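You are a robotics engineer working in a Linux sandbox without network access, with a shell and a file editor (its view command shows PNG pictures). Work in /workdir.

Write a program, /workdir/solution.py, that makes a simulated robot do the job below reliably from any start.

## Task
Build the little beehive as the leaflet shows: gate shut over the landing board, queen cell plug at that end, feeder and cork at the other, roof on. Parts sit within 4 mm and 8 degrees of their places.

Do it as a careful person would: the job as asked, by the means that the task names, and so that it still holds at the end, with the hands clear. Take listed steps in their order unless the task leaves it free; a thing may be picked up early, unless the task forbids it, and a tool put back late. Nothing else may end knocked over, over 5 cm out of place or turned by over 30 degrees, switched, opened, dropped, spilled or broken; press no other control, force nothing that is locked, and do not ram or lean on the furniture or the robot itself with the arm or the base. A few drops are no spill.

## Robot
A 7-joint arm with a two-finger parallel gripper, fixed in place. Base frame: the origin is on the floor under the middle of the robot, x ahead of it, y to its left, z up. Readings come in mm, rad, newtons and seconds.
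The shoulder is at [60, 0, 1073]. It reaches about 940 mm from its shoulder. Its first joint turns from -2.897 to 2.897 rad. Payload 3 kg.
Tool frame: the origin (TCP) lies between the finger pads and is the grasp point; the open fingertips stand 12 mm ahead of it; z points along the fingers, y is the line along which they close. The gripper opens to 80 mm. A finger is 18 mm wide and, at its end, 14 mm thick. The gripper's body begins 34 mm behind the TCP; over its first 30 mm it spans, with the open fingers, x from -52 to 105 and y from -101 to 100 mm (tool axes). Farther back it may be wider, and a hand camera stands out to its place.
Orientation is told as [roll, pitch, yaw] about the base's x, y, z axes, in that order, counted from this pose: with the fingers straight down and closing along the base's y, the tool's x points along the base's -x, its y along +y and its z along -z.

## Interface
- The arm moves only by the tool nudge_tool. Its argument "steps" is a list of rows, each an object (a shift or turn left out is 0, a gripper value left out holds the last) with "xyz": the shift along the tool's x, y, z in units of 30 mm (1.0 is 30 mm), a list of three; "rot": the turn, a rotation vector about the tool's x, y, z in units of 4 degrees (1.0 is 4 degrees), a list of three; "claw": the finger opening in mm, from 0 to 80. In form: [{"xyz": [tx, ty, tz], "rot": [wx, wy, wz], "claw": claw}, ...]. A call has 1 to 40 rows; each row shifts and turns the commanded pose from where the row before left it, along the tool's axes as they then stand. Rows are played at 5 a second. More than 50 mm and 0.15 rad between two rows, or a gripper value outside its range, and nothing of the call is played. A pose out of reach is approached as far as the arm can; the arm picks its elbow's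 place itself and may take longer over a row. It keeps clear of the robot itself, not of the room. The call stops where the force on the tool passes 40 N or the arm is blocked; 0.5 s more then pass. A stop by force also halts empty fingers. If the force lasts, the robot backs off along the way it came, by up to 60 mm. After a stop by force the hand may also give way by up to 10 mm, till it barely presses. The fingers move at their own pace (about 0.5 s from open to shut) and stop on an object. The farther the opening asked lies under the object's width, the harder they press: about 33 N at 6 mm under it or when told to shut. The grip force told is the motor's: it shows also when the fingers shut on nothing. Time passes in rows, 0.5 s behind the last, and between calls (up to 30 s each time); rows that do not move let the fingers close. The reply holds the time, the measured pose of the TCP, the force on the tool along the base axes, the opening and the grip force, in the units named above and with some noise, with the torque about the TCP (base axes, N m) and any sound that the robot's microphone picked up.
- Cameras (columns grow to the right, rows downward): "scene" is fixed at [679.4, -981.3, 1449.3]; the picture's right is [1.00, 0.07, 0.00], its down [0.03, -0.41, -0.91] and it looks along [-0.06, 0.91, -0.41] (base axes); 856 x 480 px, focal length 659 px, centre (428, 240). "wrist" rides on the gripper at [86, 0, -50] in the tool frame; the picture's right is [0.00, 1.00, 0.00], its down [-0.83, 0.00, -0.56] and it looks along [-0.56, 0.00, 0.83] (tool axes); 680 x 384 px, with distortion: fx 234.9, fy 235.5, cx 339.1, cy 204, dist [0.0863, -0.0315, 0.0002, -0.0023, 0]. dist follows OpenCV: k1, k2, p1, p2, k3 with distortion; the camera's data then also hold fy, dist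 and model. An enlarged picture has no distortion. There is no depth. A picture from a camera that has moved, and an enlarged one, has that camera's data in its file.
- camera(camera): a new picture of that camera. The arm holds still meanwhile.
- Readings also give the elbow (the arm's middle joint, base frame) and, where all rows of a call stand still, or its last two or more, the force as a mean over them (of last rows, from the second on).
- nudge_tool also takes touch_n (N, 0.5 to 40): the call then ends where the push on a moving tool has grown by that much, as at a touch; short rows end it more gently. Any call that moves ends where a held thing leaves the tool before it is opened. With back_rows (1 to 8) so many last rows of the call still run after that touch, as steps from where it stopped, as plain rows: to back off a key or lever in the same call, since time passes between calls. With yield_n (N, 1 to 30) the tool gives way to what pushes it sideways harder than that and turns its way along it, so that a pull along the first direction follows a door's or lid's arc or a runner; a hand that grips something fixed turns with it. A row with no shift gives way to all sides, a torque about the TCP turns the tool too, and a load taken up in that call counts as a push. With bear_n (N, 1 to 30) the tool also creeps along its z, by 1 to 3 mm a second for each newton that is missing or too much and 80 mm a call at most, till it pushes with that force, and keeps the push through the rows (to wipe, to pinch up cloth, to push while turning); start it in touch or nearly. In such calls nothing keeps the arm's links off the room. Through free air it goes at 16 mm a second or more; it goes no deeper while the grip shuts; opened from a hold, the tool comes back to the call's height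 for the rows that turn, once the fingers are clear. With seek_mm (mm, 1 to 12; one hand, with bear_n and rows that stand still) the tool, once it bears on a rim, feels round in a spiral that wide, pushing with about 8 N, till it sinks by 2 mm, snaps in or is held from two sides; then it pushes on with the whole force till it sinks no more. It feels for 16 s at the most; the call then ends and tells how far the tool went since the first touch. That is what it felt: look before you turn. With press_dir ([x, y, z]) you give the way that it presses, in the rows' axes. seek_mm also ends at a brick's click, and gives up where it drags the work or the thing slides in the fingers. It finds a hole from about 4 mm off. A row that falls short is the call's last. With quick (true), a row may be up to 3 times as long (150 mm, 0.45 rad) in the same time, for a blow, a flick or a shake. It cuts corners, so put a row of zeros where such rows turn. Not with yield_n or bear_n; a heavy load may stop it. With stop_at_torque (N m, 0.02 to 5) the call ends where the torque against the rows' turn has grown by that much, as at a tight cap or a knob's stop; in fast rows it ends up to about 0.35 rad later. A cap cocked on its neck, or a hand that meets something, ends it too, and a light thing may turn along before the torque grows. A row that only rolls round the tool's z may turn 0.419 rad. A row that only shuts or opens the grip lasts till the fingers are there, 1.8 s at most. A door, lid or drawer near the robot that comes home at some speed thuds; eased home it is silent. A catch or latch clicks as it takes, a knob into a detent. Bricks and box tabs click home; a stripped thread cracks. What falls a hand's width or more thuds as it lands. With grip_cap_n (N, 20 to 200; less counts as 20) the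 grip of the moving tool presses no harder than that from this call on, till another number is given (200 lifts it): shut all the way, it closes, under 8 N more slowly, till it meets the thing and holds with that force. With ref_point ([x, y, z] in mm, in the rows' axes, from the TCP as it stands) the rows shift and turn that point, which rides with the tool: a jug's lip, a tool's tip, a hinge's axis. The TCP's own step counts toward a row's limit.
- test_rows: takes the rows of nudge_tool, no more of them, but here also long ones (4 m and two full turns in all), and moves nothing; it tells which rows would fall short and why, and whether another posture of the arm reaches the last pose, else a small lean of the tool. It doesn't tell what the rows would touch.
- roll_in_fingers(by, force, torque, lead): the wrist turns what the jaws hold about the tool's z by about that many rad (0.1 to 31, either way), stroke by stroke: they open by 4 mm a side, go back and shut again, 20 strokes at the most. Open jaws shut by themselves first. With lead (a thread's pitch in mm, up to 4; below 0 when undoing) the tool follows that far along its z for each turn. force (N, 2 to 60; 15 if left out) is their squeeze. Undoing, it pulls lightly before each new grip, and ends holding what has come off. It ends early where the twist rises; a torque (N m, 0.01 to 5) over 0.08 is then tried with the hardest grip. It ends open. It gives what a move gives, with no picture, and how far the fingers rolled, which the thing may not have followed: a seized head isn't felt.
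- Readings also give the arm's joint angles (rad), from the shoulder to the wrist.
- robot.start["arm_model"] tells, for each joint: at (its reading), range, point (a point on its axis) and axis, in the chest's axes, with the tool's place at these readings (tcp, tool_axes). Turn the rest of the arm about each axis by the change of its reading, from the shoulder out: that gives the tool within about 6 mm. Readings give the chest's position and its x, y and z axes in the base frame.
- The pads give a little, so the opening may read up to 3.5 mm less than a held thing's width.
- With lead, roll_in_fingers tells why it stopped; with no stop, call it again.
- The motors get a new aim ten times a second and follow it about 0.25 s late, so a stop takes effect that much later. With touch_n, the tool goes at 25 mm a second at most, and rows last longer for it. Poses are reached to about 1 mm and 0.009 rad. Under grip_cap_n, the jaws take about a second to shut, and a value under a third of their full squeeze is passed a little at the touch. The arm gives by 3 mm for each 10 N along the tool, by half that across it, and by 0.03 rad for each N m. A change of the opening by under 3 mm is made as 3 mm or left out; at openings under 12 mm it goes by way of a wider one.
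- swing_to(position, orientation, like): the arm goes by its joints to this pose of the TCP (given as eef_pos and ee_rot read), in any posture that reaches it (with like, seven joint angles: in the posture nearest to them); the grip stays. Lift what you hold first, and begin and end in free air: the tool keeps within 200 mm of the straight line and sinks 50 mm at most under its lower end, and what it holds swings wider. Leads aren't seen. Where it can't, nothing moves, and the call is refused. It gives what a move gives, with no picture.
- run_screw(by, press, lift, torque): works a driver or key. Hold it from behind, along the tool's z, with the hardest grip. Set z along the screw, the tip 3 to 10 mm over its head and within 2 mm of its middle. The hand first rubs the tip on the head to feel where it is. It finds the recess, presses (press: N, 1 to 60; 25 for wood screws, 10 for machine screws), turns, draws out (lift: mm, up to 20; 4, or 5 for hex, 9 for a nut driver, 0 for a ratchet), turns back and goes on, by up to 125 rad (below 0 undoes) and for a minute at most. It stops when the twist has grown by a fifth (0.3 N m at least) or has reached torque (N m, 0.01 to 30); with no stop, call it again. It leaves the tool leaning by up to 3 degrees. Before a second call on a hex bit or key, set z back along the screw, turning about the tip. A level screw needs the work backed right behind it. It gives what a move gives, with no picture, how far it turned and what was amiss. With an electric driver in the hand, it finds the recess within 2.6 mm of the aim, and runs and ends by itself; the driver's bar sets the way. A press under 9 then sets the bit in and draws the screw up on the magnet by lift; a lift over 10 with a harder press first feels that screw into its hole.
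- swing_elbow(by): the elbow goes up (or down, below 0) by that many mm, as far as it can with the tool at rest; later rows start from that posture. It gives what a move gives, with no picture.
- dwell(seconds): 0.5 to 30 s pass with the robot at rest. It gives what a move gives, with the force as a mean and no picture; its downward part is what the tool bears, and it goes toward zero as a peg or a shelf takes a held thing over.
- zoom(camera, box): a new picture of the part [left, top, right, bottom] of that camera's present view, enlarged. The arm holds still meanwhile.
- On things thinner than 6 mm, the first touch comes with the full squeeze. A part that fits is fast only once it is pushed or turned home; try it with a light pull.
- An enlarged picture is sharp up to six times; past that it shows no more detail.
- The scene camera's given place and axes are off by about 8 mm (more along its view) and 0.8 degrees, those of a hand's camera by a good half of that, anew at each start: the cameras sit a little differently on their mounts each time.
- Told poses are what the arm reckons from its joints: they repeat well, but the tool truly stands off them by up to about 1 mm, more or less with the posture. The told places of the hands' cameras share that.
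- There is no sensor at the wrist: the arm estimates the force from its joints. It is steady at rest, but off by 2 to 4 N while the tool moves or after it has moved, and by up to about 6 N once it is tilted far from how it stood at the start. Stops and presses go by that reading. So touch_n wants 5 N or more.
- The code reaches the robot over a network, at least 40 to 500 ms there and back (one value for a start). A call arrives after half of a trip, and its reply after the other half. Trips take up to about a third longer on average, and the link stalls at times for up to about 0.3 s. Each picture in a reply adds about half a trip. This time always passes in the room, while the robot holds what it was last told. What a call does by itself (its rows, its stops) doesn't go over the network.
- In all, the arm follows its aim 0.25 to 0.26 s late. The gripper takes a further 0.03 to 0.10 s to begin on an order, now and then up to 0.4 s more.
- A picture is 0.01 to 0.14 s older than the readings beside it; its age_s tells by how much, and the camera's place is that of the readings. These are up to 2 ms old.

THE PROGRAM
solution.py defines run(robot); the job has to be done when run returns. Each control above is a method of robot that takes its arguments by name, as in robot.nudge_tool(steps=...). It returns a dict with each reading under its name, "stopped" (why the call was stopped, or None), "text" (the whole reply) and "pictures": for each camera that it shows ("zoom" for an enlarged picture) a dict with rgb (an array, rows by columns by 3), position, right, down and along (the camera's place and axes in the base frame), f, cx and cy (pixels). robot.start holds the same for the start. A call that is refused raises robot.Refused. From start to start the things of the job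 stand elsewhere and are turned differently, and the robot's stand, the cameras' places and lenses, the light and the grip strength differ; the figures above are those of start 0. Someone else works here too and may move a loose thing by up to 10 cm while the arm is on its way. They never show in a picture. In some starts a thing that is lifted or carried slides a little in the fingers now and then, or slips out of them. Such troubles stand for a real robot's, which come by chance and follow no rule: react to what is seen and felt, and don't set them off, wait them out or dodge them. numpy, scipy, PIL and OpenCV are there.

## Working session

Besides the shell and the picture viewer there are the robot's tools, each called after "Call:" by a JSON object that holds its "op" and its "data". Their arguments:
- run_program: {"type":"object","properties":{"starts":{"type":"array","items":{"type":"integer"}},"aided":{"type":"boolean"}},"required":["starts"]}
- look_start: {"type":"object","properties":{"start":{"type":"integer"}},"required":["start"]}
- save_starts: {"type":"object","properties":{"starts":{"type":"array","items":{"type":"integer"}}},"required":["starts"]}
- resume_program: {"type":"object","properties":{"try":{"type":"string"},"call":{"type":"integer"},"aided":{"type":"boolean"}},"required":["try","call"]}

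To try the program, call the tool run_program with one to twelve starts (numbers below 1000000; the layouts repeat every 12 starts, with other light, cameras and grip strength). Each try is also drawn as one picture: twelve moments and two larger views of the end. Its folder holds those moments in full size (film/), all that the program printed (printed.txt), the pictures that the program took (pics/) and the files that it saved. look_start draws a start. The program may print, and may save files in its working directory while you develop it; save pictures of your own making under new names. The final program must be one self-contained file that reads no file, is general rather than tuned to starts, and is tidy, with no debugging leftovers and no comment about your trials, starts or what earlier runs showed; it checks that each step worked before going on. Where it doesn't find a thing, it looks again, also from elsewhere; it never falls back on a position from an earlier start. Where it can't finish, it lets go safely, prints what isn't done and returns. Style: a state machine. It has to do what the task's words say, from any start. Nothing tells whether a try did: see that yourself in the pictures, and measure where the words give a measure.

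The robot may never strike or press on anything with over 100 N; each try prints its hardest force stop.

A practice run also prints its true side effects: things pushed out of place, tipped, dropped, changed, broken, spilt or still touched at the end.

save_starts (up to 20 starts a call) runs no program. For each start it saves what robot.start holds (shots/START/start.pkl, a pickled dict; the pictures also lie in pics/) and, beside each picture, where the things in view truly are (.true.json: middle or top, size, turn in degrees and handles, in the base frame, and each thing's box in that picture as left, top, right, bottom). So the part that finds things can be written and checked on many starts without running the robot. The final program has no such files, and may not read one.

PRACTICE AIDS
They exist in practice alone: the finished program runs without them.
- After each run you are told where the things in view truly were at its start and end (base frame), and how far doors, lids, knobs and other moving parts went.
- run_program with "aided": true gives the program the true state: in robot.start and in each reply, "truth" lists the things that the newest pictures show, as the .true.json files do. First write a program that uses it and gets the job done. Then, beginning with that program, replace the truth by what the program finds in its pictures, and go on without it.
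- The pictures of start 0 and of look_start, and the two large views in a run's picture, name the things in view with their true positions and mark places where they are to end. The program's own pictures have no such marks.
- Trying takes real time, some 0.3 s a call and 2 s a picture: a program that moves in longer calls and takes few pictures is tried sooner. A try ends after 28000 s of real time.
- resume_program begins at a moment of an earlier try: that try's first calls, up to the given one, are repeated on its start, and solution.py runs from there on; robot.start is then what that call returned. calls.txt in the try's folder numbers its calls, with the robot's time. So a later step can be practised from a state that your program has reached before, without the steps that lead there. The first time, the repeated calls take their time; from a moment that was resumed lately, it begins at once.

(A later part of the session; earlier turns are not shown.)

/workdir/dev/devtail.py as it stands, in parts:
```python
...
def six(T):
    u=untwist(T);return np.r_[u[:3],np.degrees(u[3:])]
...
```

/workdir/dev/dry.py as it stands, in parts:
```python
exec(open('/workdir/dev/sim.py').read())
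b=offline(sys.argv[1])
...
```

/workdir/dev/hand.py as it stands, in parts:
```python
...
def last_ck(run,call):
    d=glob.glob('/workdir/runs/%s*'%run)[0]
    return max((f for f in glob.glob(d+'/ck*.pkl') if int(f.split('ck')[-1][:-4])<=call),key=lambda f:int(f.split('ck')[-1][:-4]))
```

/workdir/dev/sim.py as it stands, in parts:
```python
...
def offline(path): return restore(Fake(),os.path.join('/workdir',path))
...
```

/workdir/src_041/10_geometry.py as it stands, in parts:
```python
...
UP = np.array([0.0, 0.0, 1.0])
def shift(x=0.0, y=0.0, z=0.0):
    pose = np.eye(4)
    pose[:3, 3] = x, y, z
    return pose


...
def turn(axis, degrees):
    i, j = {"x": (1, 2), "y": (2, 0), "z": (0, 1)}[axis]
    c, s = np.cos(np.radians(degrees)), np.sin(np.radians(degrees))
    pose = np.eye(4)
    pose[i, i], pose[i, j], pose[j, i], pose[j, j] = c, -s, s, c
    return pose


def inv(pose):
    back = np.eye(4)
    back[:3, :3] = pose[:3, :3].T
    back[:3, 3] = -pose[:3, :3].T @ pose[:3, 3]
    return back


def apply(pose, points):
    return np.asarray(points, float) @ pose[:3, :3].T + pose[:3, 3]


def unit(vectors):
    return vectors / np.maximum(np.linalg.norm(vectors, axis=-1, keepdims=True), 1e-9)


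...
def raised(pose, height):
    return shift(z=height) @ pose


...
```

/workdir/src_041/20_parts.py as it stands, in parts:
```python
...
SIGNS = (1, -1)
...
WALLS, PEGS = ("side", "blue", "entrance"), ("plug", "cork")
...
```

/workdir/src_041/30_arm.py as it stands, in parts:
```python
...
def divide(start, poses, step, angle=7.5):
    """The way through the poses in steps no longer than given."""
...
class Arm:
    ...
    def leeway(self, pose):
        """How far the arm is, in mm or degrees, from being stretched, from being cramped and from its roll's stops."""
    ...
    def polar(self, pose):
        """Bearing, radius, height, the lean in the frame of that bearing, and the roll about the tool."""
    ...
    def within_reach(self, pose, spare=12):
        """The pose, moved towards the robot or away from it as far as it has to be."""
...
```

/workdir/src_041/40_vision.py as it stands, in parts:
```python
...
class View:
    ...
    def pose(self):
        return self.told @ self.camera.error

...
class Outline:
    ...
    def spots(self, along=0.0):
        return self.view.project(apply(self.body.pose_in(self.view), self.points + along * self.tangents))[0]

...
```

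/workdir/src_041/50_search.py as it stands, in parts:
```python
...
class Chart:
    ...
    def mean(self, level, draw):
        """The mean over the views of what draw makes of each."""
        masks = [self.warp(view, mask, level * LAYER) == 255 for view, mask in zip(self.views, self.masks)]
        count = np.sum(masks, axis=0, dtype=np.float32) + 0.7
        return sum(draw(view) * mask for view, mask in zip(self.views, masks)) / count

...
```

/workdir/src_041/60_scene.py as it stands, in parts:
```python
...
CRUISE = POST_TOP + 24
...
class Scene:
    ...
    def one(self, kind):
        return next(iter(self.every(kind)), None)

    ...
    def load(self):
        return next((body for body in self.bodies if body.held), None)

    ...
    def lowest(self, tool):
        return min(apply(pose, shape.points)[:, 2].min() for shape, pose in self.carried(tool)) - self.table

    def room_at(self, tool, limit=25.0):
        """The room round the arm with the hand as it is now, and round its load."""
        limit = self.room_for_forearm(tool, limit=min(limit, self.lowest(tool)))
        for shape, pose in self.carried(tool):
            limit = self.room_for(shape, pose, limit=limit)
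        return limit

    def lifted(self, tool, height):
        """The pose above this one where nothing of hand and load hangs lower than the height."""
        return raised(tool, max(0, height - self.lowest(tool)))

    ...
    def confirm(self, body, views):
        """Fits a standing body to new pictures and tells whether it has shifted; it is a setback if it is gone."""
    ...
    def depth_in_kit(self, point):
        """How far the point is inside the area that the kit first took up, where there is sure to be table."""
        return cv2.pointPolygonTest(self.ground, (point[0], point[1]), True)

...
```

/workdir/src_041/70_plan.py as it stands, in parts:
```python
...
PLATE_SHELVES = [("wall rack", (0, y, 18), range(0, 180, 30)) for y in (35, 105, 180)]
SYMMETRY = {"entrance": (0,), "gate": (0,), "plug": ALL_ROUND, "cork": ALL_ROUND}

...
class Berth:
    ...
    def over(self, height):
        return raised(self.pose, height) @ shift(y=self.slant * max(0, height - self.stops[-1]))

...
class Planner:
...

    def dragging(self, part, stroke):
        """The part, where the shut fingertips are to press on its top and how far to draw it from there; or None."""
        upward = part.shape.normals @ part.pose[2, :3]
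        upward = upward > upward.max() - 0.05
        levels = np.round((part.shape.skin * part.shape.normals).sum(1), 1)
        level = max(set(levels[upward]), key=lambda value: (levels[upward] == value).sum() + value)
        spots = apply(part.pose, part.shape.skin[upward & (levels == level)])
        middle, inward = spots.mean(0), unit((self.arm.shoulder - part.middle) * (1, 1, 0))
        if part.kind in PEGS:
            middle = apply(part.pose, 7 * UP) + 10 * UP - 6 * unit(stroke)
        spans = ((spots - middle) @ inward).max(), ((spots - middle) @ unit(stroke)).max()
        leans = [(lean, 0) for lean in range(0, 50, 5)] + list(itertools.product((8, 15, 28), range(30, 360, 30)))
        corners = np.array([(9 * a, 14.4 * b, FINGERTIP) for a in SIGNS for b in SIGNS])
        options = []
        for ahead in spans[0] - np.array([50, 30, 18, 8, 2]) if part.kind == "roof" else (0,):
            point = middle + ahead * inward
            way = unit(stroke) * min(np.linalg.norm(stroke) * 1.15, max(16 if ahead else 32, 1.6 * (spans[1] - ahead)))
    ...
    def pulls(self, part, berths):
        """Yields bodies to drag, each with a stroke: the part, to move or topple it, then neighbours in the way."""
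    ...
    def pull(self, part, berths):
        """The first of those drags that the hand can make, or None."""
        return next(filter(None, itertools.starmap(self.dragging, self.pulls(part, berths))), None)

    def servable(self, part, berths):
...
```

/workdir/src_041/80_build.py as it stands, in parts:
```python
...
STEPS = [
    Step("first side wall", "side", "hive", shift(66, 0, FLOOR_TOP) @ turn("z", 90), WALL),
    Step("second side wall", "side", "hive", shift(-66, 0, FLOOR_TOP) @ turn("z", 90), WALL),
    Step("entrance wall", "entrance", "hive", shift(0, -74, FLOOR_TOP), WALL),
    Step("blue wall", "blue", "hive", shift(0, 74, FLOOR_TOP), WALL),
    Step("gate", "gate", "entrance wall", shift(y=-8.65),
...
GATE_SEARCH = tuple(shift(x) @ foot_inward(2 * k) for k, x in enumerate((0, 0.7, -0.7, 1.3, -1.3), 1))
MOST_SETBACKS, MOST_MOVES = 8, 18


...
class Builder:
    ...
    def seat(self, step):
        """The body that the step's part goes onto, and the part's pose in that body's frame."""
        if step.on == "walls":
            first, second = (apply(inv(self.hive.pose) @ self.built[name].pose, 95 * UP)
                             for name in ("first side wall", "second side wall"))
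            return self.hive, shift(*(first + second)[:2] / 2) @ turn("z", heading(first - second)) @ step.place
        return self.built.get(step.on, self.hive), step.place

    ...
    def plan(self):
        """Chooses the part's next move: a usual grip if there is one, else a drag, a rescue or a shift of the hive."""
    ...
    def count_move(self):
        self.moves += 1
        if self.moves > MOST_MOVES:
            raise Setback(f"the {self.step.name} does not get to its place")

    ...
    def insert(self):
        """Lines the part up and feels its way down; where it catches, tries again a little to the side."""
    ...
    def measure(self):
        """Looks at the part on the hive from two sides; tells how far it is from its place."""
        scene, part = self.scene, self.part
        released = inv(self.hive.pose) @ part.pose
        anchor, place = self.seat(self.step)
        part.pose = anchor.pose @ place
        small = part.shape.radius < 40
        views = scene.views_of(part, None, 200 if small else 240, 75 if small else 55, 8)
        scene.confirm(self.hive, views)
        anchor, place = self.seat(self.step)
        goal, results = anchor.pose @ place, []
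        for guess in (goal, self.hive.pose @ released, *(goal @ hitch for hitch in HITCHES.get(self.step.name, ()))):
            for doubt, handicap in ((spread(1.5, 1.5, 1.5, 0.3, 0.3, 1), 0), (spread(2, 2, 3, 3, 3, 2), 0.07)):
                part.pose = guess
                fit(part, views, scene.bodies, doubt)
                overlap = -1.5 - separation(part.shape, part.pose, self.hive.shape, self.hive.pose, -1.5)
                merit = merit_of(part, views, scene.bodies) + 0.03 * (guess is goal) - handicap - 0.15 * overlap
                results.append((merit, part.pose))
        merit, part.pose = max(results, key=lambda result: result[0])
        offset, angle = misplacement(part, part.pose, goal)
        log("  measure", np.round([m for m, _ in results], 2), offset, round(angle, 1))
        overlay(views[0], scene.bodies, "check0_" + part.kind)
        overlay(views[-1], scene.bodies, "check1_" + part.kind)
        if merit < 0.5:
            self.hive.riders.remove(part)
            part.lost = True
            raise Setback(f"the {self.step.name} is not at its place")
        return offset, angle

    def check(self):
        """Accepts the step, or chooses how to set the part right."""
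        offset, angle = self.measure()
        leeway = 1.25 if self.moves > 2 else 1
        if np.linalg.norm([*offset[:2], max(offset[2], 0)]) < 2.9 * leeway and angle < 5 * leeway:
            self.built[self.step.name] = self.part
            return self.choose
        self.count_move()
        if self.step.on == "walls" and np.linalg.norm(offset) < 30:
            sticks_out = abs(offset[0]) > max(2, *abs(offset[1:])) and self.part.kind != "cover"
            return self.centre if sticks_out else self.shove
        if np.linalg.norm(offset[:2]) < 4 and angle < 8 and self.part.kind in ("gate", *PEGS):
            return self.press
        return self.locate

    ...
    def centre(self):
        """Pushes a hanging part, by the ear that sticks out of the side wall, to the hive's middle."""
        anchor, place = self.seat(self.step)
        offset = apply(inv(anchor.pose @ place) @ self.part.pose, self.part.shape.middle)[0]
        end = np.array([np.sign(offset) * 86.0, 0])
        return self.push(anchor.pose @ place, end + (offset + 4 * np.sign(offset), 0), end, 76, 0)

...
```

View /tmp/top.png

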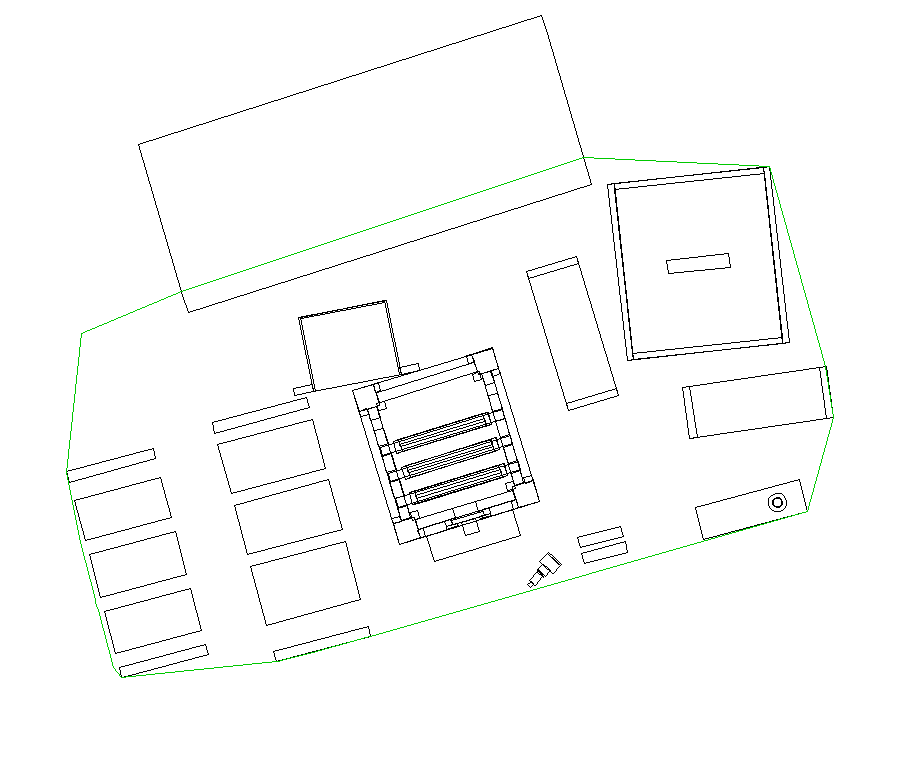

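```bash
cd /workdir; grep -n -A45 "STATE locate gate" runs/041_start175/log.txt | cut -c1-200 | head -48; grep -n -A40 "def travel" src/60_scene.py; grep -n "CRUISE =" src/*; grep -n -B3 -A16 "def lifted" src/60_scene.py
```

```text
160:[160 530s] STATE locate gate
161-[165 539s]   sight gate 1.09 [-1.67 -1.65 -0.72 -0.73  0.72  1.99]
162-[165 539s] STATE plan gate
163-[166 543s]   route hold [  0.     2.    68.    78.39  78.39 -62.91] tool polar [ 29.06 405.   760.75  -0.01   0.03 127.45] berth None [  5.65 688.31 775.38   0.     0.   106.23]
164-[166 543s] STATE grasp gate
165-[169 548s]   sight gate 1.14 [-0.52  1.2  -0.57  2.67 -0.47 -1.42]
166-[171 550s]   sight gate 1.09 [ 0.42 -1.69  0.11 -0.69 -0.17 -0.09]
167-[174 553s]   gap 35.3 squeeze 38.3
168-[176 556s]   in hand 0.89 [ 0.    0.12  2.1   0.07 -2.88  0.22]
169-[176 556s] STATE carry gate
170-[177 558s]   stop: stopped in row 4: the held thing left the tool; the commanded pose is now the measured one [0.1 1.7 0.3]
171-[177 558s]   off [  5.65 688.31 800.38   0.     0.   106.23] [-243.05  258.74 -103.71    0.5     1.57  -43.74] [115.  60. 103.] [ 0.3  -0.12  0.21  2.72  0.    0.53 -2.2 ]
172-[177 558s] SETBACK  the arm did not arrive (stopped in row 4: the held thing left the tool; the commanded pose is now the measured one)
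173-[177 558s] STATE recover gate
174-[177 558s] SETBACK  the gate slipped out of the fingers
175-[177 558s] STATE recover gate
176-[197 648s]   refind gate [162. 384. 757.] (np.float64(0.34), array([216., 461., 775.]), array([ 0.9 ,  0.43, -0.09]))
177-[207 708s]   refind gate [587. 146. 778.] (0.33, array([544.,  70., 751.]), array([-0.82,  0.57, -0.  ]))
178-[216 756s]   refind gate [444. 366. 790.] (0.42, array([363., 335., 755.]), array([-0.81,  0.59, -0.  ]))
179-[222 775s]   elbow [-0.12 -0.23  0.69  2.05  0.12  1.53 -0.12] [-26.  39.  -4.]
180-[223 776s]   elbow [-0.13 -0.23  0.69  2.05  0.12  1.53 -0.12] [-26.  39.  -4.]
181-[225 777s]   elbow [ 0.06 -0.27  0.83  2.04  0.16  1.55 -0.15] [-48.  36.  -7.]
182-[226 778s]   elbow [ 0.42 -0.2   0.51  2.04  0.08  1.53 -0.08] [-24.  17.  -2.]
183-[228 780s]   elbow [ 0.62  0.46  0.58  1.51 -0.24  1.42  0.14] [ 45. -22.  -6.]
184-[229 781s]   elbow [ 0.86  0.41  0.27  1.52 -0.1   1.4   0.07] [ 20. -10.  -2.]
185-[246 874s]   elbow [ 0.26  1.04  0.38  0.98 -0.44  0.97 -2.79] [ 16. -31.  -7.]
186-[247 875s]   elbow [ 0.37  1.01  0.17  0.99 -0.23  0.94 -2.87] [  8. -14.  -1.]
187-[248 898s]   refind gate [806. 373. 776.] (0.18, array([731., 358., 785.]), array([ 0.01, -0.07,  1.  ]))
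188-[250 911s]   elbow [ 1.08  0.62 -0.36  1.61  0.49  1.01  1.16] [-31.  32.  -5.]
189-[251 911s]   elbow [ 0.84  0.59 -0.07  1.62  0.3   0.97  1.27] [-6.  7. -1.]
190-[257 919s]   elbow [ 0.3   0.59  0.58  1.81 -0.55  0.66 -2.62] [ 58. -53. -14.]
191-[258 920s]   elbow [ 0.43  0.55  0.43  1.82 -0.42  0.63 -2.7 ] [ 41. -39.  -7.]
192-[259 955s]   refind gate [524. 503. 790.] (np.float64(0.39), array([604., 563., 819.]), array([-0.68, -0.73, -0.03]))
193-[262 968s]   elbow [ 0.4   0.96 -0.34  1.09  0.52  1.2   1.23] [-7. 35. -6.]
194-[263 969s]   elbow [ 0.29  0.94 -0.16  1.1   0.36  1.17  1.29] [-3. 17. -1.]
195-[269 976s]   elbow [-0.09  0.85  0.44  1.39 -0.5   0.8  -2.69] [ 14. -58. -11.]
196-[270 976s]   elbow [ 0.    0.82  0.31  1.4  -0.37  0.77 -2.76] [ 10. -42.  -5.]
197-[271 1027s]   refind gate [804. 179. 765.] (0.36, array([762., 239., 753.]), array([ 0.05, -1.  ,  0.03]))
198-[271 1027s] SETBACK  the gate is not in sight
199-[271 1027s] STATE recover gate
200-[291 1162s]   refind gate [167. 380. 756.] (np.float64(0.38), array([215., 463., 774.]), array([ 0.9 ,  0.44, -0.01]))
201-[301 1240s]   refind gate [584. 150. 778.] (0.35, array([542.,  71., 750.]), array([0.83, 0.56, 0.01]))
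202-[311 1324s]   refind gate [473. 239. 771.] (0.45, array([410., 395., 783.]), array([ 0.05, -0.55,  0.83]))
203-[321 1348s]   elbow [ 0.55  0.48  0.67  1.51 -0.27  1.42  0.17] [ 53. -26.  -9.]
204-[322 1348s]   elbow [ 0.72  0.43  0.44  1.52 -0.17  1.4   0.1 ] [ 33. -16.  -3.]
205-[337 1438s]   elbow [ 0.54  0.76  0.4   1.38 -0.54  1.13 -1.2 ] [ 36. -32.  -8.]
--
292:[641 2550s] STATE locate gate
110:    def travel(self, goal):
111-        """Takes the hand to the pose; a leaning hand comes down only once the elbow is up."""
112-        way = self.way_to(goal, self.arm.aim)
113-        for leg in (way[:-1], way[-1:]) if goal[2, 2] > -0.93 and len(way) > 1 else (way,):
114-            self.arm.go(*leg, speed=170 if self.load else 230, rest=1)
115-            self.arm.raise_elbow()
116-
117-    # -- looking
118-
119-    def fenced(self, tool):
120-        """Whether the hand keeps near the kit, and so off the room's walls."""
121-        outline = cv2.convexHull(np.float32([self.arm.shoulder[:2], *self.outposts]))
122-        return not self.outposts or all(cv2.pointPolygonTest(outline, (x, y), True) > -FENCE
123-                                        for x, y, _ in apply(tool, hand_shape(80).points[::25]))
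124-
125-    def viewpoint(self, point, roll, distance, lean=16):
126-        """A free pose from which the camera has the point in the middle of its view, or None."""
127-        for share, extra in itertools.product((1, 0.5, 0), range(0, 300, 30)):
128-            facing = turn("z", heading(point - self.arm.shoulder) + share * roll) @ turn("y", lean) @ DOWN
129-            eye = point - (distance + extra) * (facing @ self.camera.seat)[:3, 2]
130-            pose = self.arm.within_reach(shift(*eye) @ facing @ shift(*-self.camera.seat[:3, 3]), 20)
131-            if self.room_at(pose) > 20 and self.fenced(pose):
132-                return pose
133-        return None
134-
135-    def exposure(self, body, tool):
136-        """The share of the body's edges that the camera would see from this pose."""
137-        eye = (tool @ self.camera.seat)[:3, 3]
138-        points = apply(body.pose, body.shape.points[body.shape.facing(apply(inv(body.pose), eye))])
139-        for other in self.besides(self.load):
140-            back = inv(other.pose)
141-            points = points[~other.shape.hides(apply(back, points), apply(back, eye))]
142-        return len(points) / len(body.shape.points)
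143-
144-    def best_sides(self, body, distance, lean):
145-        """The two rolls of the hand, well apart, from which the body shows best."""
146-        present, worth = self.arm.polar(self.arm.aim)[5], {}
147-        for roll in range(-100, 190, 20):
148-            pose = self.viewpoint(body.middle, roll, distance, lean)
149-            if pose is not None and abs(self.arm.polar(pose)[5] - roll) < 15:
150-                worth[roll] = self.exposure(body, pose) * distance / np.linalg.norm(pose[:3, 3] - body.middle)
src/60_scene.py:5:CRUISE = POST_TOP + 24
88-            limit = self.room_for(shape, pose, limit=limit)
89-        return limit
90-
91:    def lifted(self, tool, height):
92-        """The pose above this one where nothing of hand and load hangs lower than the height."""
93-        return raised(tool, max(0, height - self.lowest(tool)))
94-
95-    def way_to(self, goal, start):
96-        """The poses of a free way: direct if that is clear, else over the top of things."""
97-        direct = self.arm.arc(start, goal)
98-        if goal[2, 2] < -0.93 or apart(start, goal)[0] < 100:
99-            if all(self.room_at(pose, 13) > 12 for pose in divide(start, direct, 25, 12)):
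100-                return direct
101-        for extra, inward in itertools.product((0, 50, 120), (0, 70, 150)):
102-            first, last = (self.arm.within_reach(self.lifted(pose, CRUISE + extra), 4) for pose in (start, goal))
103-            between = [self.arm.within_reach(self.arm.from_polar(self.arm.polar(pose) - (0, inward, 0, 0, 0, 0)), 4)
104-                       for pose in (first, last)]
105-            way = [first, between[0], *self.arm.arc(*between), last]
106-            if all(self.room_at(pose, 13) > 12 for pose in divide(first, way, 30, 15)):
107-                return way + [goal]
```

View /workdir/runs/041_start175/film.png

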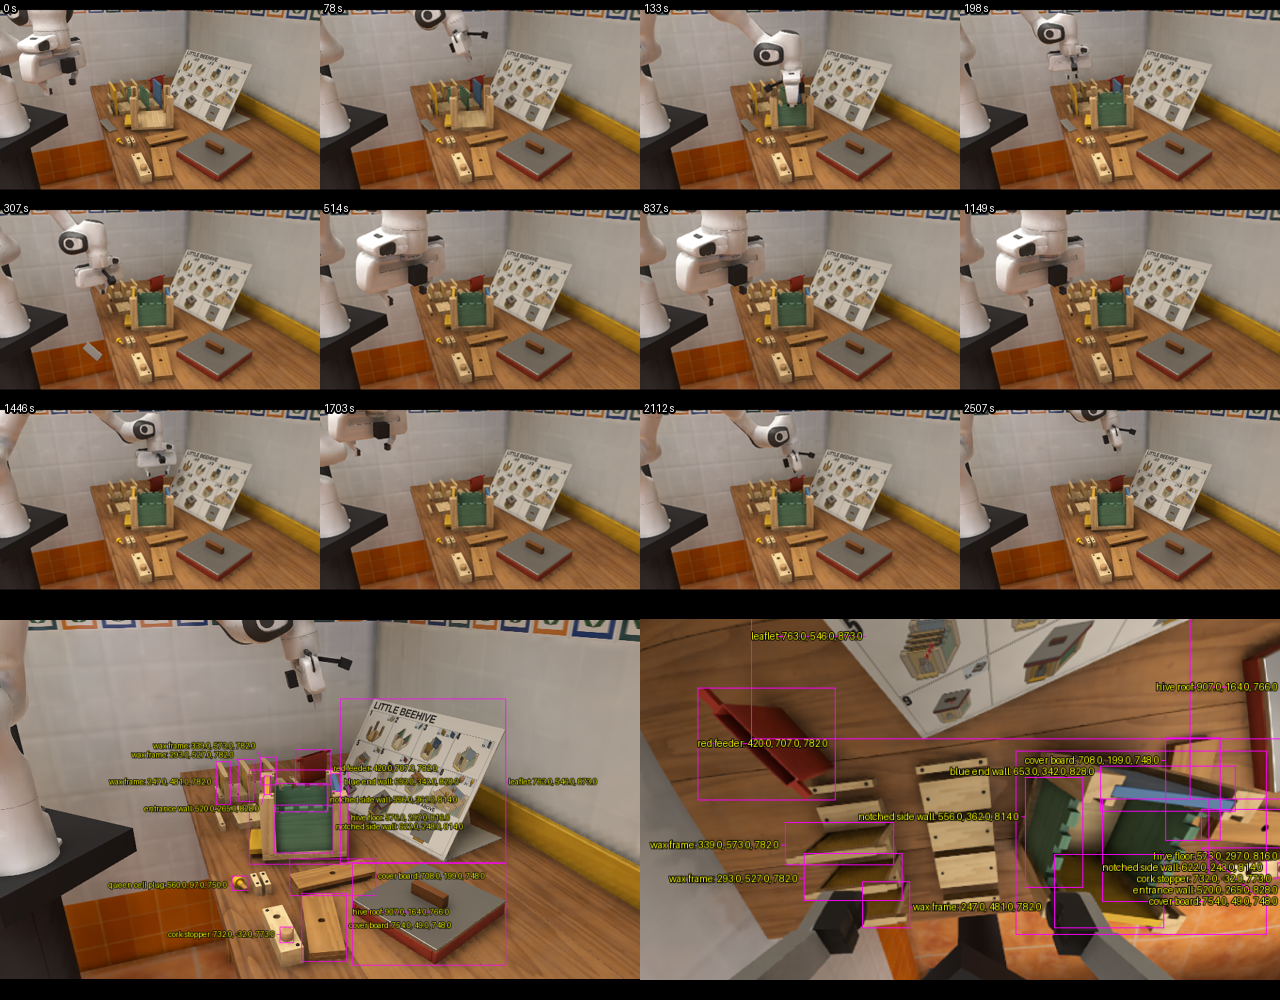

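```bash
cd /workdir; for d in runs/02[49]_* runs/03[1247]_* runs/038_* runs/04[01]_*; do f=$d/log.txt; [ -f $f ] || f=$d/printed.txt; n=$(grep -c "slipped out" $f); if [ $n -gt 0 ]; then echo "$(basename $d): $(grep -E "left the tool|slipped out" $f | grep -v "  stop:" | sed -E 's/.*stopped in row ([0-9]+).*/r\1/; s/.*the (.*) slipped.*/\1;/' | tr '\n' ' ') => $(tail -1 $d/printed.txt | cut -c1-40)"; fi; done; ls -d runs/02[49]_* runs/03[1247]_* runs/038_* runs/04[01]_* | wc -l; grep -h -B3 -A1 "left the tool" runs/03[128]_*/log.txt runs/04*/log.txt | grep "  off " | cut -c1-130
```

```text
024_start72: r29 gate;  => Not done: gate, first frame, second fram
024_start74: r3 second side wall;  => The hive is built.
024_start75: r3 first side wall; first cover;  => The hive is built.
024_start80: r5 first frame;  => Not done: first frame, second frame, thi
024_start82: r3 first frame;  => The hive is built.
024_start83: r1 first frame;  => The hive is built.
029_start104: r3 first frame; r4 roof; r4 roof;  => The hive is built.
029_start96: r3 first side wall; r4 first side wall; r3 second side wall; r3 gate;  => Not done: gate, first frame, second fram
031_start108: r3 second side wall; r4 gate; gate;  => The hive is built.
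031_start114: entrance wall;  => Not done: entrance wall, blue wall, gate
031_start118: r4 second frame; r3 third frame;  => The hive is built.
031_start119: r27 queen cell plug;  => The hive is built.
032_start120: r4 feeder;  => The hive is built.
032_start122: r4 third frame; r5 queen cell plug;  => The hive is built.
032_start123: r8 queen cell plug;  => The hive is built.
032_start125: second side wall;  => The hive is built.
037_start144: r4 second side wall;  => The hive is built.
037_start151: r6 gate;  => Not done: gate, first frame, second fram
037_start154: gate;  => The hive is built.
037_start155: r3 second cover;  => The hive is built.
038_start151: r4 blue wall; r4 gate;  => Not done: gate, first frame, second fram
040_start159: r4 entrance wall; r5 queen cell plug;  => The hive is built.
040_start164: r5 third frame;  => The hive is built.
041_start154: r11 queen cell plug; queen cell plug; r16 queen cell plug;  => The hive is built.
041_start171: r4 first side wall; r4 first side wall; r12 feeder;  => Not done: feeder, first cover, second co
041_start172: r5 first frame; r12 roof;  => The hive is built.
041_start175: r4 gate;  => Not done: gate, first frame, second fram
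100
[88 382s]   off [ 52.69 618.09 873.07   0.    -0.01  82.35] [-0.86  0.74  0.47 -0.01  0.3  -0.35] [190.  58. 126.] [ 0.44  0.53  0
[267 684s]   off [  35.24  679.81 1007.01    0.15   -0.6    13.58] [ 162.35 -184.14   38.74   -3.1    48.33  113.33] [223.  18. 15
[658 2148s]   off [ 15.73 604.21 930.94   0.64   0.16 -75.78] [-83.04  -0.77 105.23  -0.    -0.07   0.01] [148.  79.  70.] [ 0.33 
[258 644s]   off [ 28.88 639.62 993.98  -0.    -0.   106.76] [-384.37   21.94   45.49    0.05   -0.02    0.65] [153.  75. 102.] [ 
[314 769s]   off [ 62.6  684.36 859.25  -0.01  -0.01  72.37] [ 1.06 -0.07 -0.95 -0.27 -0.22  0.04] [126.  63. 137.] [ 1.11  0.66 -
[451 985s]   off [ 23.15 623.49 779.58   0.    -0.    66.85] [   1.09   -0.4  -103.22    0.57    0.12    0.22] [177.  50. 142.] [ 
[367 904s]   off [ 31.9  550.91 993.48   0.    -0.   106.9 ] [-150.6  -247.25   27.07    0.29    0.14  -13.6 ] [239.  69. 102.] [ 
[295 856s]   off [ 75.7  699.78 859.11  -0.    -0.01  59.32] [ 0.98 -0.41  0.01 -0.21  0.03  0.21] [109.  66. 150.] [ 1.21  0.72  
[509 1299s]   off [ 41.49 595.47 958.13   0.71  -0.07  84.09] [168.21  46.64 -99.75  -6.88  66.74 103.  ] [197.  47.  87.] [ 0.62 
[440 1121s]   off [ 13.14 679.27 780.31  -0.    -0.   -13.14] [ 143.      4.02 -150.09   -0.06   -0.1   -58.33] [122.  57. 106.] [
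[92 411s]   off [ 48.04 565.52 864.11  -0.    -0.    -4.03] [  0.02   0.32 -12.09   0.     0.07  -0.  ] [242.  53. 115.] [ 0.48  0
[138 284s]   off [ 47.62 682.64 887.74   0.    -0.    87.2 ] [-0.08 -0.93 -0.16  0.06  0.17  0.01] [125.  67. 122.] [ 0.62  0.63  
[200 396s]   off [  5.64 689.3  800.57   0.     0.   106.28] [-244.6   259.97 -103.79    1.15    1.76  -43.7 ] [115.  60. 103.] [ 
[101 457s]   off [ 49.02 457.33 887.22   0.    -0.    85.91] [ 0.18 -1.08  0.32  0.    0.07 -0.23] [349.  49. 123.] [ 0.5   0.07  
[458 1209s]   off [ 13.12 677.5  779.74  -0.    -0.   -13.12] [ 185.92    1.51 -125.56    0.19   -0.15  -76.6 ] [124.  57. 106.] [
[318 803s]   off [ 30.33 721.26 993.83   0.    -0.    15.7 ] [ 88.7  391.73   6.06   0.18  -0.23 -88.73] [ 73.  84. 135.] [ 0.7   
[482 1221s]   off [ 19.61 776.08 931.01   0.     0.   160.39] [-120.98  139.73    0.31    0.32    0.05 -161.21] [28. 87. 49.] [ 0.
[521 1447s]   off [ 15.86 700.5  756.02  -0.    -0.   103.93] [  0.17  -3.82 -16.27   0.71  -0.06  -0.01] [ 97.  58. 105.] [ 0.13 
[609 1847s]   off [ 10.94 674.72 779.51  -0.    -0.   -70.94] [  36.65   29.18 -150.49    0.04   -0.39 -106.87] [126.  56.  48.] [
[51 319s]   off [ 48.2  543.95 872.95   0.     0.01  86.65] [-1.06  0.96  0.15 -0.01  0.14 -0.02] [262.  53. 122.] [ 0.52  0.31  0
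[79 382s]   off [ 48.17 543.73 872.94   0.    -0.    86.45] [-0.97  1.75 -0.46 -0.2  -0.07  0.15] [264.  52. 122.] [ 0.54  0.31  0
[373 975s]   off [ 31.31 668.65 994.9    0.25   0.07 105.67] [-128.31  -89.28   27.02    2.46    1.09    9.46] [107.  85.  94.] [ 
[202 648s]   off [ 33.38 544.58 994.72  -0.     0.   103.66] [-369.28   46.28    4.46    0.28   -0.5     1.82] [245.  69. 105.] [ 
[638 1756s]   off [ 34.08 572.   958.99  -0.    -0.   103.03] [145.69 -54.07  -1.55   0.13  -0.31   6.02] [227.  65. 106.] [ 0.04 
[177 558s]   off [  5.65 688.31 800.38   0.     0.   106.23] [-243.05  258.74 -103.71    0.5     1.57  -43.74] [115.  60. 103.] [ 
```

```bash
cd /workdir; sed -n 1,110p src/60_scene.py; sed -n 356,389p src/60_scene.py
```

```text
# ---------------------------------------------------------------- the scene

SHOULDER_OVER_FOOT = 333.0
CRUISE = POST_TOP + 24
CERTAIN, FOUND, STILL_THERE = 0.78, 0.6, 0.35
ALL_SIDES = (-85, 0, 85, 170)
FENCE = 165.0
NEAR_RING = [(bearing, 450, 400, 0.26) for bearing in (-36, -12, 12, 32)]
OUTLOOKS = [(bearing, 500, 380, -0.2) for bearing in (-14, 14)]
FAR_RING = [(bearing, 640, 320, 0.17) for bearing in (38, 19, 0, -20, -40)]
INVENTORY = ({"roof": 1, "side": 2, "blue": 1, "entrance": 1, "frame": 3, "feeder": 1},
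             {"wall rack": 1, "frame rack": 1, "cover": 2, "block": 1},
             {"stand": 1, "gate": 1, "plug": 1, "cork": 1})


class Scene:
    """What is known of the table and the things on it, and the safe ways for the hand among them."""

    def __init__(self, robot):
        self.arm = Arm(robot)
        self.camera = Camera(robot, self.arm)
        self.bodies, self.outposts, self.ground = [], [], None
        self.table = self.arm.shoulder[2] - SHOULDER_OVER_FOOT
        picture = robot.start["pictures"]["scene"]
        eye, along = np.array(picture["position"]), np.array(picture["along"])
        self.bearing = heading(eye + along * (self.table + 120 - eye[2]) / along[2] - self.arm.shoulder)

    def every(self, kind):
        return [body for body in self.bodies if body.kind == kind]

    def one(self, kind):
        return next(iter(self.every(kind)), None)

    @property
    def middle(self):
        return self.arm.from_polar([self.bearing, 660, self.table, 0, 0, 0])[:3, 3]

    @property
    def load(self):
        return next((body for body in self.bodies if body.held), None)

    def besides(self, *bodies):
        return [body for body in self.bodies if body not in bodies]

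    def rested(self, body):
        """The body's pose, set right down on the table, or a peg's on its block, if it nearly rests there."""
        rise = self.table + BLOCK_TOP - body.pose[2, 3]
        if body.kind in PEGS and body.pose[2, 2] > 0.98 and abs(rise) < 5:
            return raised(levelled(body.pose), rise)
        for rest in RESTS[body.kind]:
            upward = body.pose[:3, :3] @ rest[2, :3]
            rise = self.table + apply(rest, body.shape.middle)[2] - body.middle[2]
            if angle_between(upward, UP) < 6 and abs(rise) < 5:
                return raised(body.pivot @ twist([0, 0, 0, *np.cross(upward, UP)]) @ inv(body.pivot) @ body.pose, rise)
        return body.pose

    # -- room to move

    def room_for(self, shape, pose, ignore=(), limit=25.0):
        """How far a shape at this pose is from the things on the table."""
        for body in self.besides(self.load, *ignore):
            limit = separation(shape, pose, body.shape, body.pose, limit)
        return limit

    def room_for_forearm(self, tool, ignore=(), limit=25.0):
        """How far the forearm is from the table and the things on it."""
        links = self.arm.links(tool)
        limit = min(limit, links[:, 2].min() - LINK_RADIUS - self.table)
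        for body in self.besides(self.load, *ignore):
            if np.linalg.norm(links - body.middle, axis=1).min() < body.shape.radius + LINK_RADIUS + limit:
                points = apply(body.pose, body.shape.cloud[::3])
                limit = min(limit, np.linalg.norm(points[:, None] - links, axis=2).min() - LINK_RADIUS)
        return limit

    def carried(self, tool):
        """The shapes that move with the tool, each with its pose."""
        load = [(self.load.shape, tool @ self.load.pose)] if self.load else []
        return [(hand_shape(round(self.arm.gap)), tool)] + load

    def lowest(self, tool):
        return min(apply(pose, shape.points)[:, 2].min() for shape, pose in self.carried(tool)) - self.table

    def room_at(self, tool, limit=25.0):
        """The room round the arm with the hand as it is now, and round its load."""
        limit = self.room_for_forearm(tool, limit=min(limit, self.lowest(tool)))
        for shape, pose in self.carried(tool):
            limit = self.room_for(shape, pose, limit=limit)
        return limit

    def lifted(self, tool, height):
        """The pose above this one where nothing of hand and load hangs lower than the height."""
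        return raised(tool, max(0, height - self.lowest(tool)))

    def way_to(self, goal, start):
        """The poses of a free way: direct if that is clear, else over the top of things."""
        direct = self.arm.arc(start, goal)
        if goal[2, 2] < -0.93 or apart(start, goal)[0] < 100:
            if all(self.room_at(pose, 13) > 12 for pose in divide(start, direct, 25, 12)):
                return direct
        for extra, inward in itertools.product((0, 50, 120), (0, 70, 150)):
            first, last = (self.arm.within_reach(self.lifted(pose, CRUISE + extra), 4) for pose in (start, goal))
            between = [self.arm.within_reach(self.arm.from_polar(self.arm.polar(pose) - (0, inward, 0, 0, 0, 0)), 4)
                       for pose in (first, last)]
            way = [first, between[0], *self.arm.arc(*between), last]
            if all(self.room_at(pose, 13) > 12 for pose in divide(first, way, 30, 15)):
                return way + [goal]
        raise Setback("there is no free way for the hand")

    def travel(self, goal):
            views += self.sweep(OUTLOOKS, turned) if turned else []
            found = search(Body("leaflet"), self.chart(views, [hive]), [hive])
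            self.bodies += [body for merit, body in found if merit > FOUND]
            if self.one("leaflet"):
                break
        views += self.views_of(hive, ALL_SIDES, 300, lean=20)
        self.calibrate(hive, views)
        for leaflet in self.every("leaflet"):
            fit(leaflet, views, self.bodies, spread(4, 4, 2, 1, 1, 1))
            self.bodies = self.besides(leaflet) + [Body("easel", leaflet.pose)]
        self.take_stock(views)
        self.outposts = [body.middle[:2] for body in self.bodies if body.kind not in ("easel", "gate", "plug")]
        self.look_closer()
        feet = np.vstack([apply(body.pose, body.shape.points)
                          for body in self.bodies if body.kind not in ("gate", "plug")])
        self.ground = cv2.convexHull(np.float32(feet[feet[:, 2] < self.table + 6, :2]))
        table = self.touch_table()
        log("  table", self.table, table, [(b.kind, b.middle.round()) for b in self.bodies])
        standing = [body for body in self.bodies if body.kind in ("hive", "roof", "cover", "block")]
        for body in self.bodies:
            body.pose = raised(body.pose, table - self.table)
        self.camera.error = shift(*(table - self.table) * np.array([0, 0.56, -0.83])) @ self.camera.error
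        self.table = table
        for body in standing:
            body.pose = levelled(raised(body.pose, table - body.pose[2, 3]))
        for _ in range(2):
            settle({body: spread(2, 2, 0.03, 0.01, 0.01, 1) for body in standing}, views, self.bodies,
                   spread(2, 2, 2, 0.3, 0.3, 0.3))
        for body in self.bodies:
            if body.kind in ("feeder", "gate", *SMALL, *RACKS):
                body.pose = self.rested(body)
                settle({body: on_table(2, 2)}, views, self.bodies)
            if body.kind in RACKED:
                body.pose = raised(body.pose, table - body.pose[2, 3])
```

```bash
cd /workdir; python3 - <<'EOF'
import sys; sys.path.insert(0,'/workdir/dev'); from ed import sub
sub('80_','''        leeway = 1.25 if self.moves > 2 else 1
        if np.linalg.norm([*offset[:2], max(offset[2], 0)]) < 2.9 * leeway and angle < 5 * leeway:
            self.built[self.step.name] = self.part
            return self.choose
        self.count_move()
        if self.step.on == "walls" and np.linalg.norm(offset) < 30:
            sticks_out = abs(offset[0]) > max(2, *abs(offset[1:])) and self.part.kind != "cover"
            return self.centre if sticks_out else self.shove
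''','''        leeway, across = 1.25 if self.moves > 2 else 1, abs(offset[0])
        sticks_out = (self.part.kind in ("frame", "feeder") and across > (EAR_PLAY if self.moves < 5 else 2.5)
                      and max(abs(offset[1:])) < max(across, 2.5))
        if np.linalg.norm([*offset[:2], max(offset[2], 0)]) < 2.9 * leeway and angle < 5 * leeway and not sticks_out:
            self.built[self.step.name] = self.part
            return self.choose
        self.count_move()
        if self.step.on == "walls" and np.linalg.norm(offset) < 30:
            return self.centre if sticks_out else self.shove
''')
sub('80_','''MOST_SETBACKS, MOST_MOVES = 8, 18
''','''EAR_PLAY = 1.5  # an ear that sticks out farther is in the way of the covers' lips
MOST_SETBACKS, MOST_MOVES = 8, 18
''')
sub('80_','''np.sign(offset) * 86.0, 0])''','''np.sign(offset) * 84.6, 0])''')
sub('80_','''        scene.confirm(self.hive, views)
        anchor, place = self.seat(self.step)
        goal, results''','''        if scene.confirm(self.hive, views):
            self.moves += 4  # a move that shifts the hive is not to be made often
        anchor, place = self.seat(self.step)
        goal, results''')
sub('70_','''    def dragging(self, part, stroke):
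''','''    def dragging(self, part, stroke, off_middle):
''')
sub('70_','''        middle, inward = spots.mean(0), unit((self.arm.shoulder - part.middle) * (1, 1, 0))
''','''        middle = spots.mean(0) + part.pose[:3, :3] @ off_middle
        inward = unit((self.arm.shoulder - part.middle) * (1, 1, 0))
''')
sub('70_','''        return next(filter(None, itertools.starmap(self.dragging, self.pulls(part, berths))), None)
''','''        drags = (self.dragging(body, stroke, spot) for body, stroke in self.pulls(part, berths)
                 for spot in (PRESS_SPOTS if body.kind in ("frame", "feeder") else PRESS_SPOTS[:1]))
        return next(filter(None, drags), None)
''')
sub('70_','''SYMMETRY = {''','''PRESS_SPOTS = [(0, 0, 0)] + [(31 * a, 0, 21 * b) for a in SIGNS for b in SIGNS]
SYMMETRY = {''')
sub('60_','''        for extra, inward in itertools.product((0, 50, 120), (0, 70, 150)):
            first, last = (self.arm.within_reach(self.lifted(pose, CRUISE + extra), 4) for pose in (start, goal))
''','''        low = self.inland(start)
        for extra, inward in itertools.product((0, 50, 120), (0, 70, 150)):
            first, last = (self.arm.within_reach(self.lifted(pose, CRUISE + extra), 4) for pose in (low[-1], goal))
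''')
sub('60_','''                return way + [goal]
''','''                return low[1:] + way + [goal]
''')
sub('60_','''    def way_to(self, goal, start):
''','''    def inland(self, tool):
        """A low way from the pose that takes a small load away from the table's edge before it is lifted high."""
        def worth(end):
            return min(self.depth_in_kit((end @ self.load.pose)[:3, 3] / 2 + end[:3, 3] / 2), 110)

        if self.load and self.load.kind in ("gate", *PEGS) and self.lowest(tool) < 80:
            ends = [(length, shift(*length * turn("z", yaw)[:3, 0] + 15 * UP) @ tool)
                    for length in (40, 70, 100, 140) for yaw in range(0, 360, 20)]
            for _, end in sorted(ends, key=lambda pair: pair[0] / 10 - worth(pair[1])):
                poses = [] if worth(end) < worth(tool) + 20 else divide(tool, [end, self.lifted(end, CRUISE)], 20, 12)
                if poses and all(self.room_at(pose, 13) > 12 and self.arm.leeway(pose)[0] > 4 for pose in poses):
                    return [tool, end]
        return [tool]

    def way_to(self, goal, start):
''')
EOF
sed -n 1,182p src/30_arm.py | grep -n -A22 -E "def (divide|go|leeway)\b"; grep -n -A16 "def divide" src/*.py | head -30; cat dev/dry.py
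cat > /tmp/f2.py <<'EOF'
import sys,re
sys.path.insert(0,'/workdir/dev'); exec(open('/workdir/dev/hand.py').read())
run='041_start171'
b=offline(last_ck(run,370)); sc=b.scene;P=b.planner
g=sc.one('feeder'); b.part=g; b.step=STEPS[8]
g.pose=pickle.load(open('/tmp/feeder171.pkl','rb'))
for k in range(8):
    t=time.time(); s=b.plan(); print(s.__name__,round(time.time()-t))
    if s.__name__=='drag':
        part,tool,way=b.pull; print(part.kind,b.arm.polar(tool),way); part.pose=shift(*way*.9)@part.pose
    elif s.__name__=='grasp':
        print(six(b.hold.approach),b.berth.anchor,six(b.berth.pose))
        if b.berth.anchor: break
        g.pose=b.berth.pose
EOF
python3 /tmp/f2.py
```

```text
27:def divide(start, poses, step, angle=7.5):
28-    """The way through the poses in steps no longer than given."""
29-    way = []
30-    for a, b in zip([start] + poses, poses):
31-        distance, rotation = apart(a, b)
32-        count = int(np.ceil(max(distance / step, rotation / angle) - 1e-6))
33-        way += [blend(a, b, (k + 1) / count) for k in range(count)]
34-    return way or poses[-1:]
35-
36-
37-class Arm:
38-    """Moves the tool through poses in the base frame and keeps the latest readings."""
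39-
40-    def __init__(self, robot):
41-        self.robot = robot
42-        self.shoulder = np.add(robot.start["chest position"], robot.start["arm_model"]["point"][0])
43-        self.note(robot.start)
44-        self.aim = self.pose
45-
46-    def note(self, reply):
47-        self.pose = tool_pose(reply)
48-        self.gap, self.squeeze = reply["finger_gap"], reply["grasp_force"]
49-        self.joints, self.elbow = np.array(reply["joint angles"]), np.array(reply["elbow"])
--
75:    def go(self, *poses, **options):
76-        """A move that has to arrive."""
77-        if not self.move(*poses, **options):
78-            raise Setback(f"the arm did not arrive ({self.stopped or 'out of reach'})")
79-
80-    def feel(self, pose, force=6, speed=20):
81-        """Goes straight towards the pose until something is touched."""
82-        length = apart(self.aim, pose)[0]
83-        near = blend(self.aim, pose, max(0, 1 - 9 / max(length, 1)))
84-        way = divide(self.aim, [near], speed / 5) if length > 9 else []
85-        return self.follow(way + divide(near, [pose], 1.5), touch_n=force)
86-
87-    def fingers(self, opening):
88-        """Opens or shuts the fingers; where a stop halts them, they are told again."""
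89-        for _ in range(3):
90-            self.note(self.robot.nudge_tool(steps=[{"claw": float(np.clip(opening, 0, 80))}]))
91-            if not self.stopped:
92-                return
93-            self.aim = self.pose
94-
95-    def raise_elbow(self):
96-        """Brings the elbow back up if it has drifted to the side."""
97-        if np.linalg.norm(self.elbow - self.shoulder - self.posture(self.pose)[1]) > 35:
--
126:    def leeway(self, pose):
127-        """How far the arm is, in mm or degrees, from being stretched, from being cramped and from its roll's stops."""
128-        wrist, _, forearm, hinge = self.posture(pose)
129-        axis, left, length = pose[:3, 2], unit(cross(UP, wrist)), np.linalg.norm(wrist)
130-        bend = np.degrees(np.arctan2(cross(forearm, axis) @ left, forearm @ axis))
131-        sideways = np.degrees(abs(np.arcsin(axis @ left)))
132-        cramp = min(length - CLOSEST_WRIST, bend + 18, 12 + 1.5 * max(bend, 0) - sideways)
133-        roll = self.polar(pose)[5]
134-        roll += (np.degrees(np.arctan2(pose[:3, 0] @ -hinge, pose[:3, 1] @ hinge)) - roll + 180) % 360 - 180
135-        return UPPER_ARM + FOREARM - length, cramp, 164 - abs(roll - 45)
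136-
137-    def links(self, pose):
138-        """Points along the middle of the forearm and of the strut on its left side."""
139-        wrist, elbow, forearm, hinge = self.posture(pose)
140-        strut = wrist + STRUT_OFFSET * hinge
141-        return self.shoulder + np.vstack([np.linspace(wrist, elbow, 10), np.linspace(strut, strut - 150 * forearm, 5)])
142-
143-    def polar(self, pose):
144-        """Bearing, radius, height, the lean in the frame of that bearing, and the roll about the tool."""
145-        offset = pose[:3, 3] - self.shoulder
146-        bearing = heading(offset)
147-        local = turn("z", -bearing) @ pose
148-        axis = cross(-UP, local[:3, 2])
src/30_arm.py:27:def divide(start, poses, step, angle=7.5):
src/30_arm.py-28-    """The way through the poses in steps no longer than given."""
src/30_arm.py-29-    way = []
src/30_arm.py-30-    for a, b in zip([start] + poses, poses):
src/30_arm.py-31-        distance, rotation = apart(a, b)
src/30_arm.py-32-        count = int(np.ceil(max(distance / step, rotation / angle) - 1e-6))
src/30_arm.py-33-        way += [blend(a, b, (k + 1) / count) for k in range(count)]
src/30_arm.py-34-    return way or poses[-1:]
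src/30_arm.py-35-
src/30_arm.py-36-
src/30_arm.py-37-class Arm:
src/30_arm.py-38-    """Moves the tool through poses in the base frame and keeps the latest readings."""
src/30_arm.py-39-
src/30_arm.py-40-    def __init__(self, robot):
src/30_arm.py-41-        self.robot = robot
src/30_arm.py-42-        self.shoulder = np.add(robot.start["chest position"], robot.start["arm_model"]["point"][0])
src/30_arm.py-43-        self.note(robot.start)
exec(open('/workdir/dev/sim.py').read())
b=offline(sys.argv[1])
for st in STEPS:
    if st.name in b.built: continue
    loose=[x for x in b.scene.every(st.kind) if x not in b.built.values()]
    if not loose: print(st.name,'MISSING');break
    b.step=st;b.part=min(loose,key=b.effort)
    for it in range(8):
        B=b.berths();t0=time.time();r=b.planner.route(b.part,B)
        if not r:
            d=next(filter(None,itertools.starmap(b.planner.dragging,b.planner.pulls(b.part,B))),None)
            if not d: print(st.name,'NO DRAG',b.part.middle);break
            print(st.name,'%.1fs drag'%(time.time()-t0),d[0].kind,d[2].round(),b.arm.polar(d[1]).round(1));d[0].pose=shift(*d[2]*.8)@d[0].pose;continue
        h,be=r;t=be.pose@h.pose
        if st.kind not in('side','blue','entrance','frame') or h.cost: print(st.name,'%.1fs'%(time.time()-t0),be.anchor and be.anchor.kind,'hold',HOLDS[st.kind].index(h),'cost %.1f %.1f'%(b.planner.pick_cost(b.part,b.part.pose,h),b.planner.place_cost(b.part,be,h)),b.arm.polar(b.part.pose@h.approach).round(1)[[1,3,4,5]],b.arm.polar(t).round(1)[[1,3,4,5]])
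        b.part.pose=be.pose@be.sway
        if be.anchor and be.anchor.kind!='stand': break
    a,p=b.seat(st);b.part.pose=a.pose@p;b.built[st.name]=b.part;b.hive.riders.append(b.part)
drag 8
feeder [ 40.19 721.2  777.56  -0.42   0.26  -1.76] [23.79 -9.76  0.  ]
  route hold [  63.97   -6.29   80.     18.62 -117.56 -117.56] tool polar [ 41.76 719.95 755.59  -0.31   0.    89.38] berth None [  9.2  673.   756.08   0.29   0.11 -69.2 ]
grasp 106
[  63.97   -6.29   80.     18.62 -117.56 -117.56] None [623.08 122.99 749.79 -80.93  46.72 -46.72]
  route hold [ 65.49  -6.99  80.   -87.75 -23.51  23.51] tool polar [  9.08 673.54 756.78   0.49   0.19 110.92] berth None [ 58.54 490.72 872.55  -1.01   0.36  52.42]
grasp 25
[ 65.49  -6.99  80.   -87.75 -23.51  23.51] None [ 268.13  382.82  787.96  -93.23  -24.98 -122.82]
  route hold [  0.     0.    84.72 178.46  -0.   -23.49] tool polar [ 56.65 507.13 810.74   0.47   0.93 -26.65] berth hive [ 31.15 661.96 879.94   0.25   0.07 105.83]
grasp 1
[  0.     0.    84.72 178.46  -0.   -23.49] <__main__.Body object at 0x7f69eff2a120> [626.46 342.16 795.22  -0.17  -0.02 -43.  ]
```

```bash
cd /workdir; python3 - <<'EOF'
import sys; sys.path.insert(0,'/workdir/dev'); from ed import sub
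sub('60_','''self.depth_in_kit((end @ self.load.pose)[:3, 3] / 2 + end[:3, 3] / 2), 110)''','''self.depth_in_kit(apply(end @ self.load.pose, self.load.shape.middle)), 110)''')
s=open('dev/dry.py').read()
s=s.replace("next(filter(None,itertools.starmap(b.planner.dragging,b.planner.pulls(b.part,B))),None)","b.planner.pull(b.part,B)")
s=s.replace("        b.part.pose=be.pose@be.sway\n","""        if st.kind in('gate','plug','cork'):
            sc=b.scene;tool=raised(b.part.pose@h.pose,35);b.part.pose=inv(h.pose);b.part.held=True;b.arm.gap=h.width;t0=time.time()
            goal=b.arm.within_reach(sc.lifted(be.over(be.stops[0])@h.pose,CRUISE-6),4) if be.anchor else be.over(be.stops[0])@h.pose
            way=sc.way_to(goal,tool);ps=[tool]+divide(tool,way,20)
            print('   way %.1fs'%(time.time()-t0),' '.join('%d/%d'%(sc.depth_in_kit(apply(p@b.part.pose,b.part.shape.middle)),sc.lowest(p)) for p in ps[::3]+ps[-1:]));b.part.held=False;b.arm.gap=80
        b.part.pose=be.pose@be.sway
""")
open('dev/dry.py','w').write(s)
EOF
cat dryall; ./mk "dict()"; ./dryall; echo; grep -h -E "^(gate|queen|cork|   way)" /tmp/dry_*.txt 2>/dev/null | head -5
```

```text
#!/bin/sh
cd /workdir; export OMP_NUM_THREADS=1
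(for n in 00 02 04 06 08 10; do python3 dev/dry.py dev/L2/ck10$n.pkl > /tmp/dry$n.txt 2>&1; done) &
for n in 01 03 05 07 09 11; do python3 dev/dry.py dev/L2/ck10$n.pkl > /tmp/dry$n.txt 2>&1; done; wait
for n in 00 01 02 03 04 05 06 07 08 09 10 11; do printf "$n:$(grep -c . /tmp/dry$n.txt) $(grep -E 'NO DRAG|MISSING|Error' /tmp/dry$n.txt) $(tail -1 /tmp/dry$n.txt | cut -c1-4) | "; done
2709 solution.py
00:15  roof | 01:15  roof | 02:17  roof | 03:14  roof | 04:16  roof | 05:17  roof | 06:15  roof | 07:17  roof | 08:16  roof | 09:19  roof | 10:17  roof | 11:18  roof | 
```

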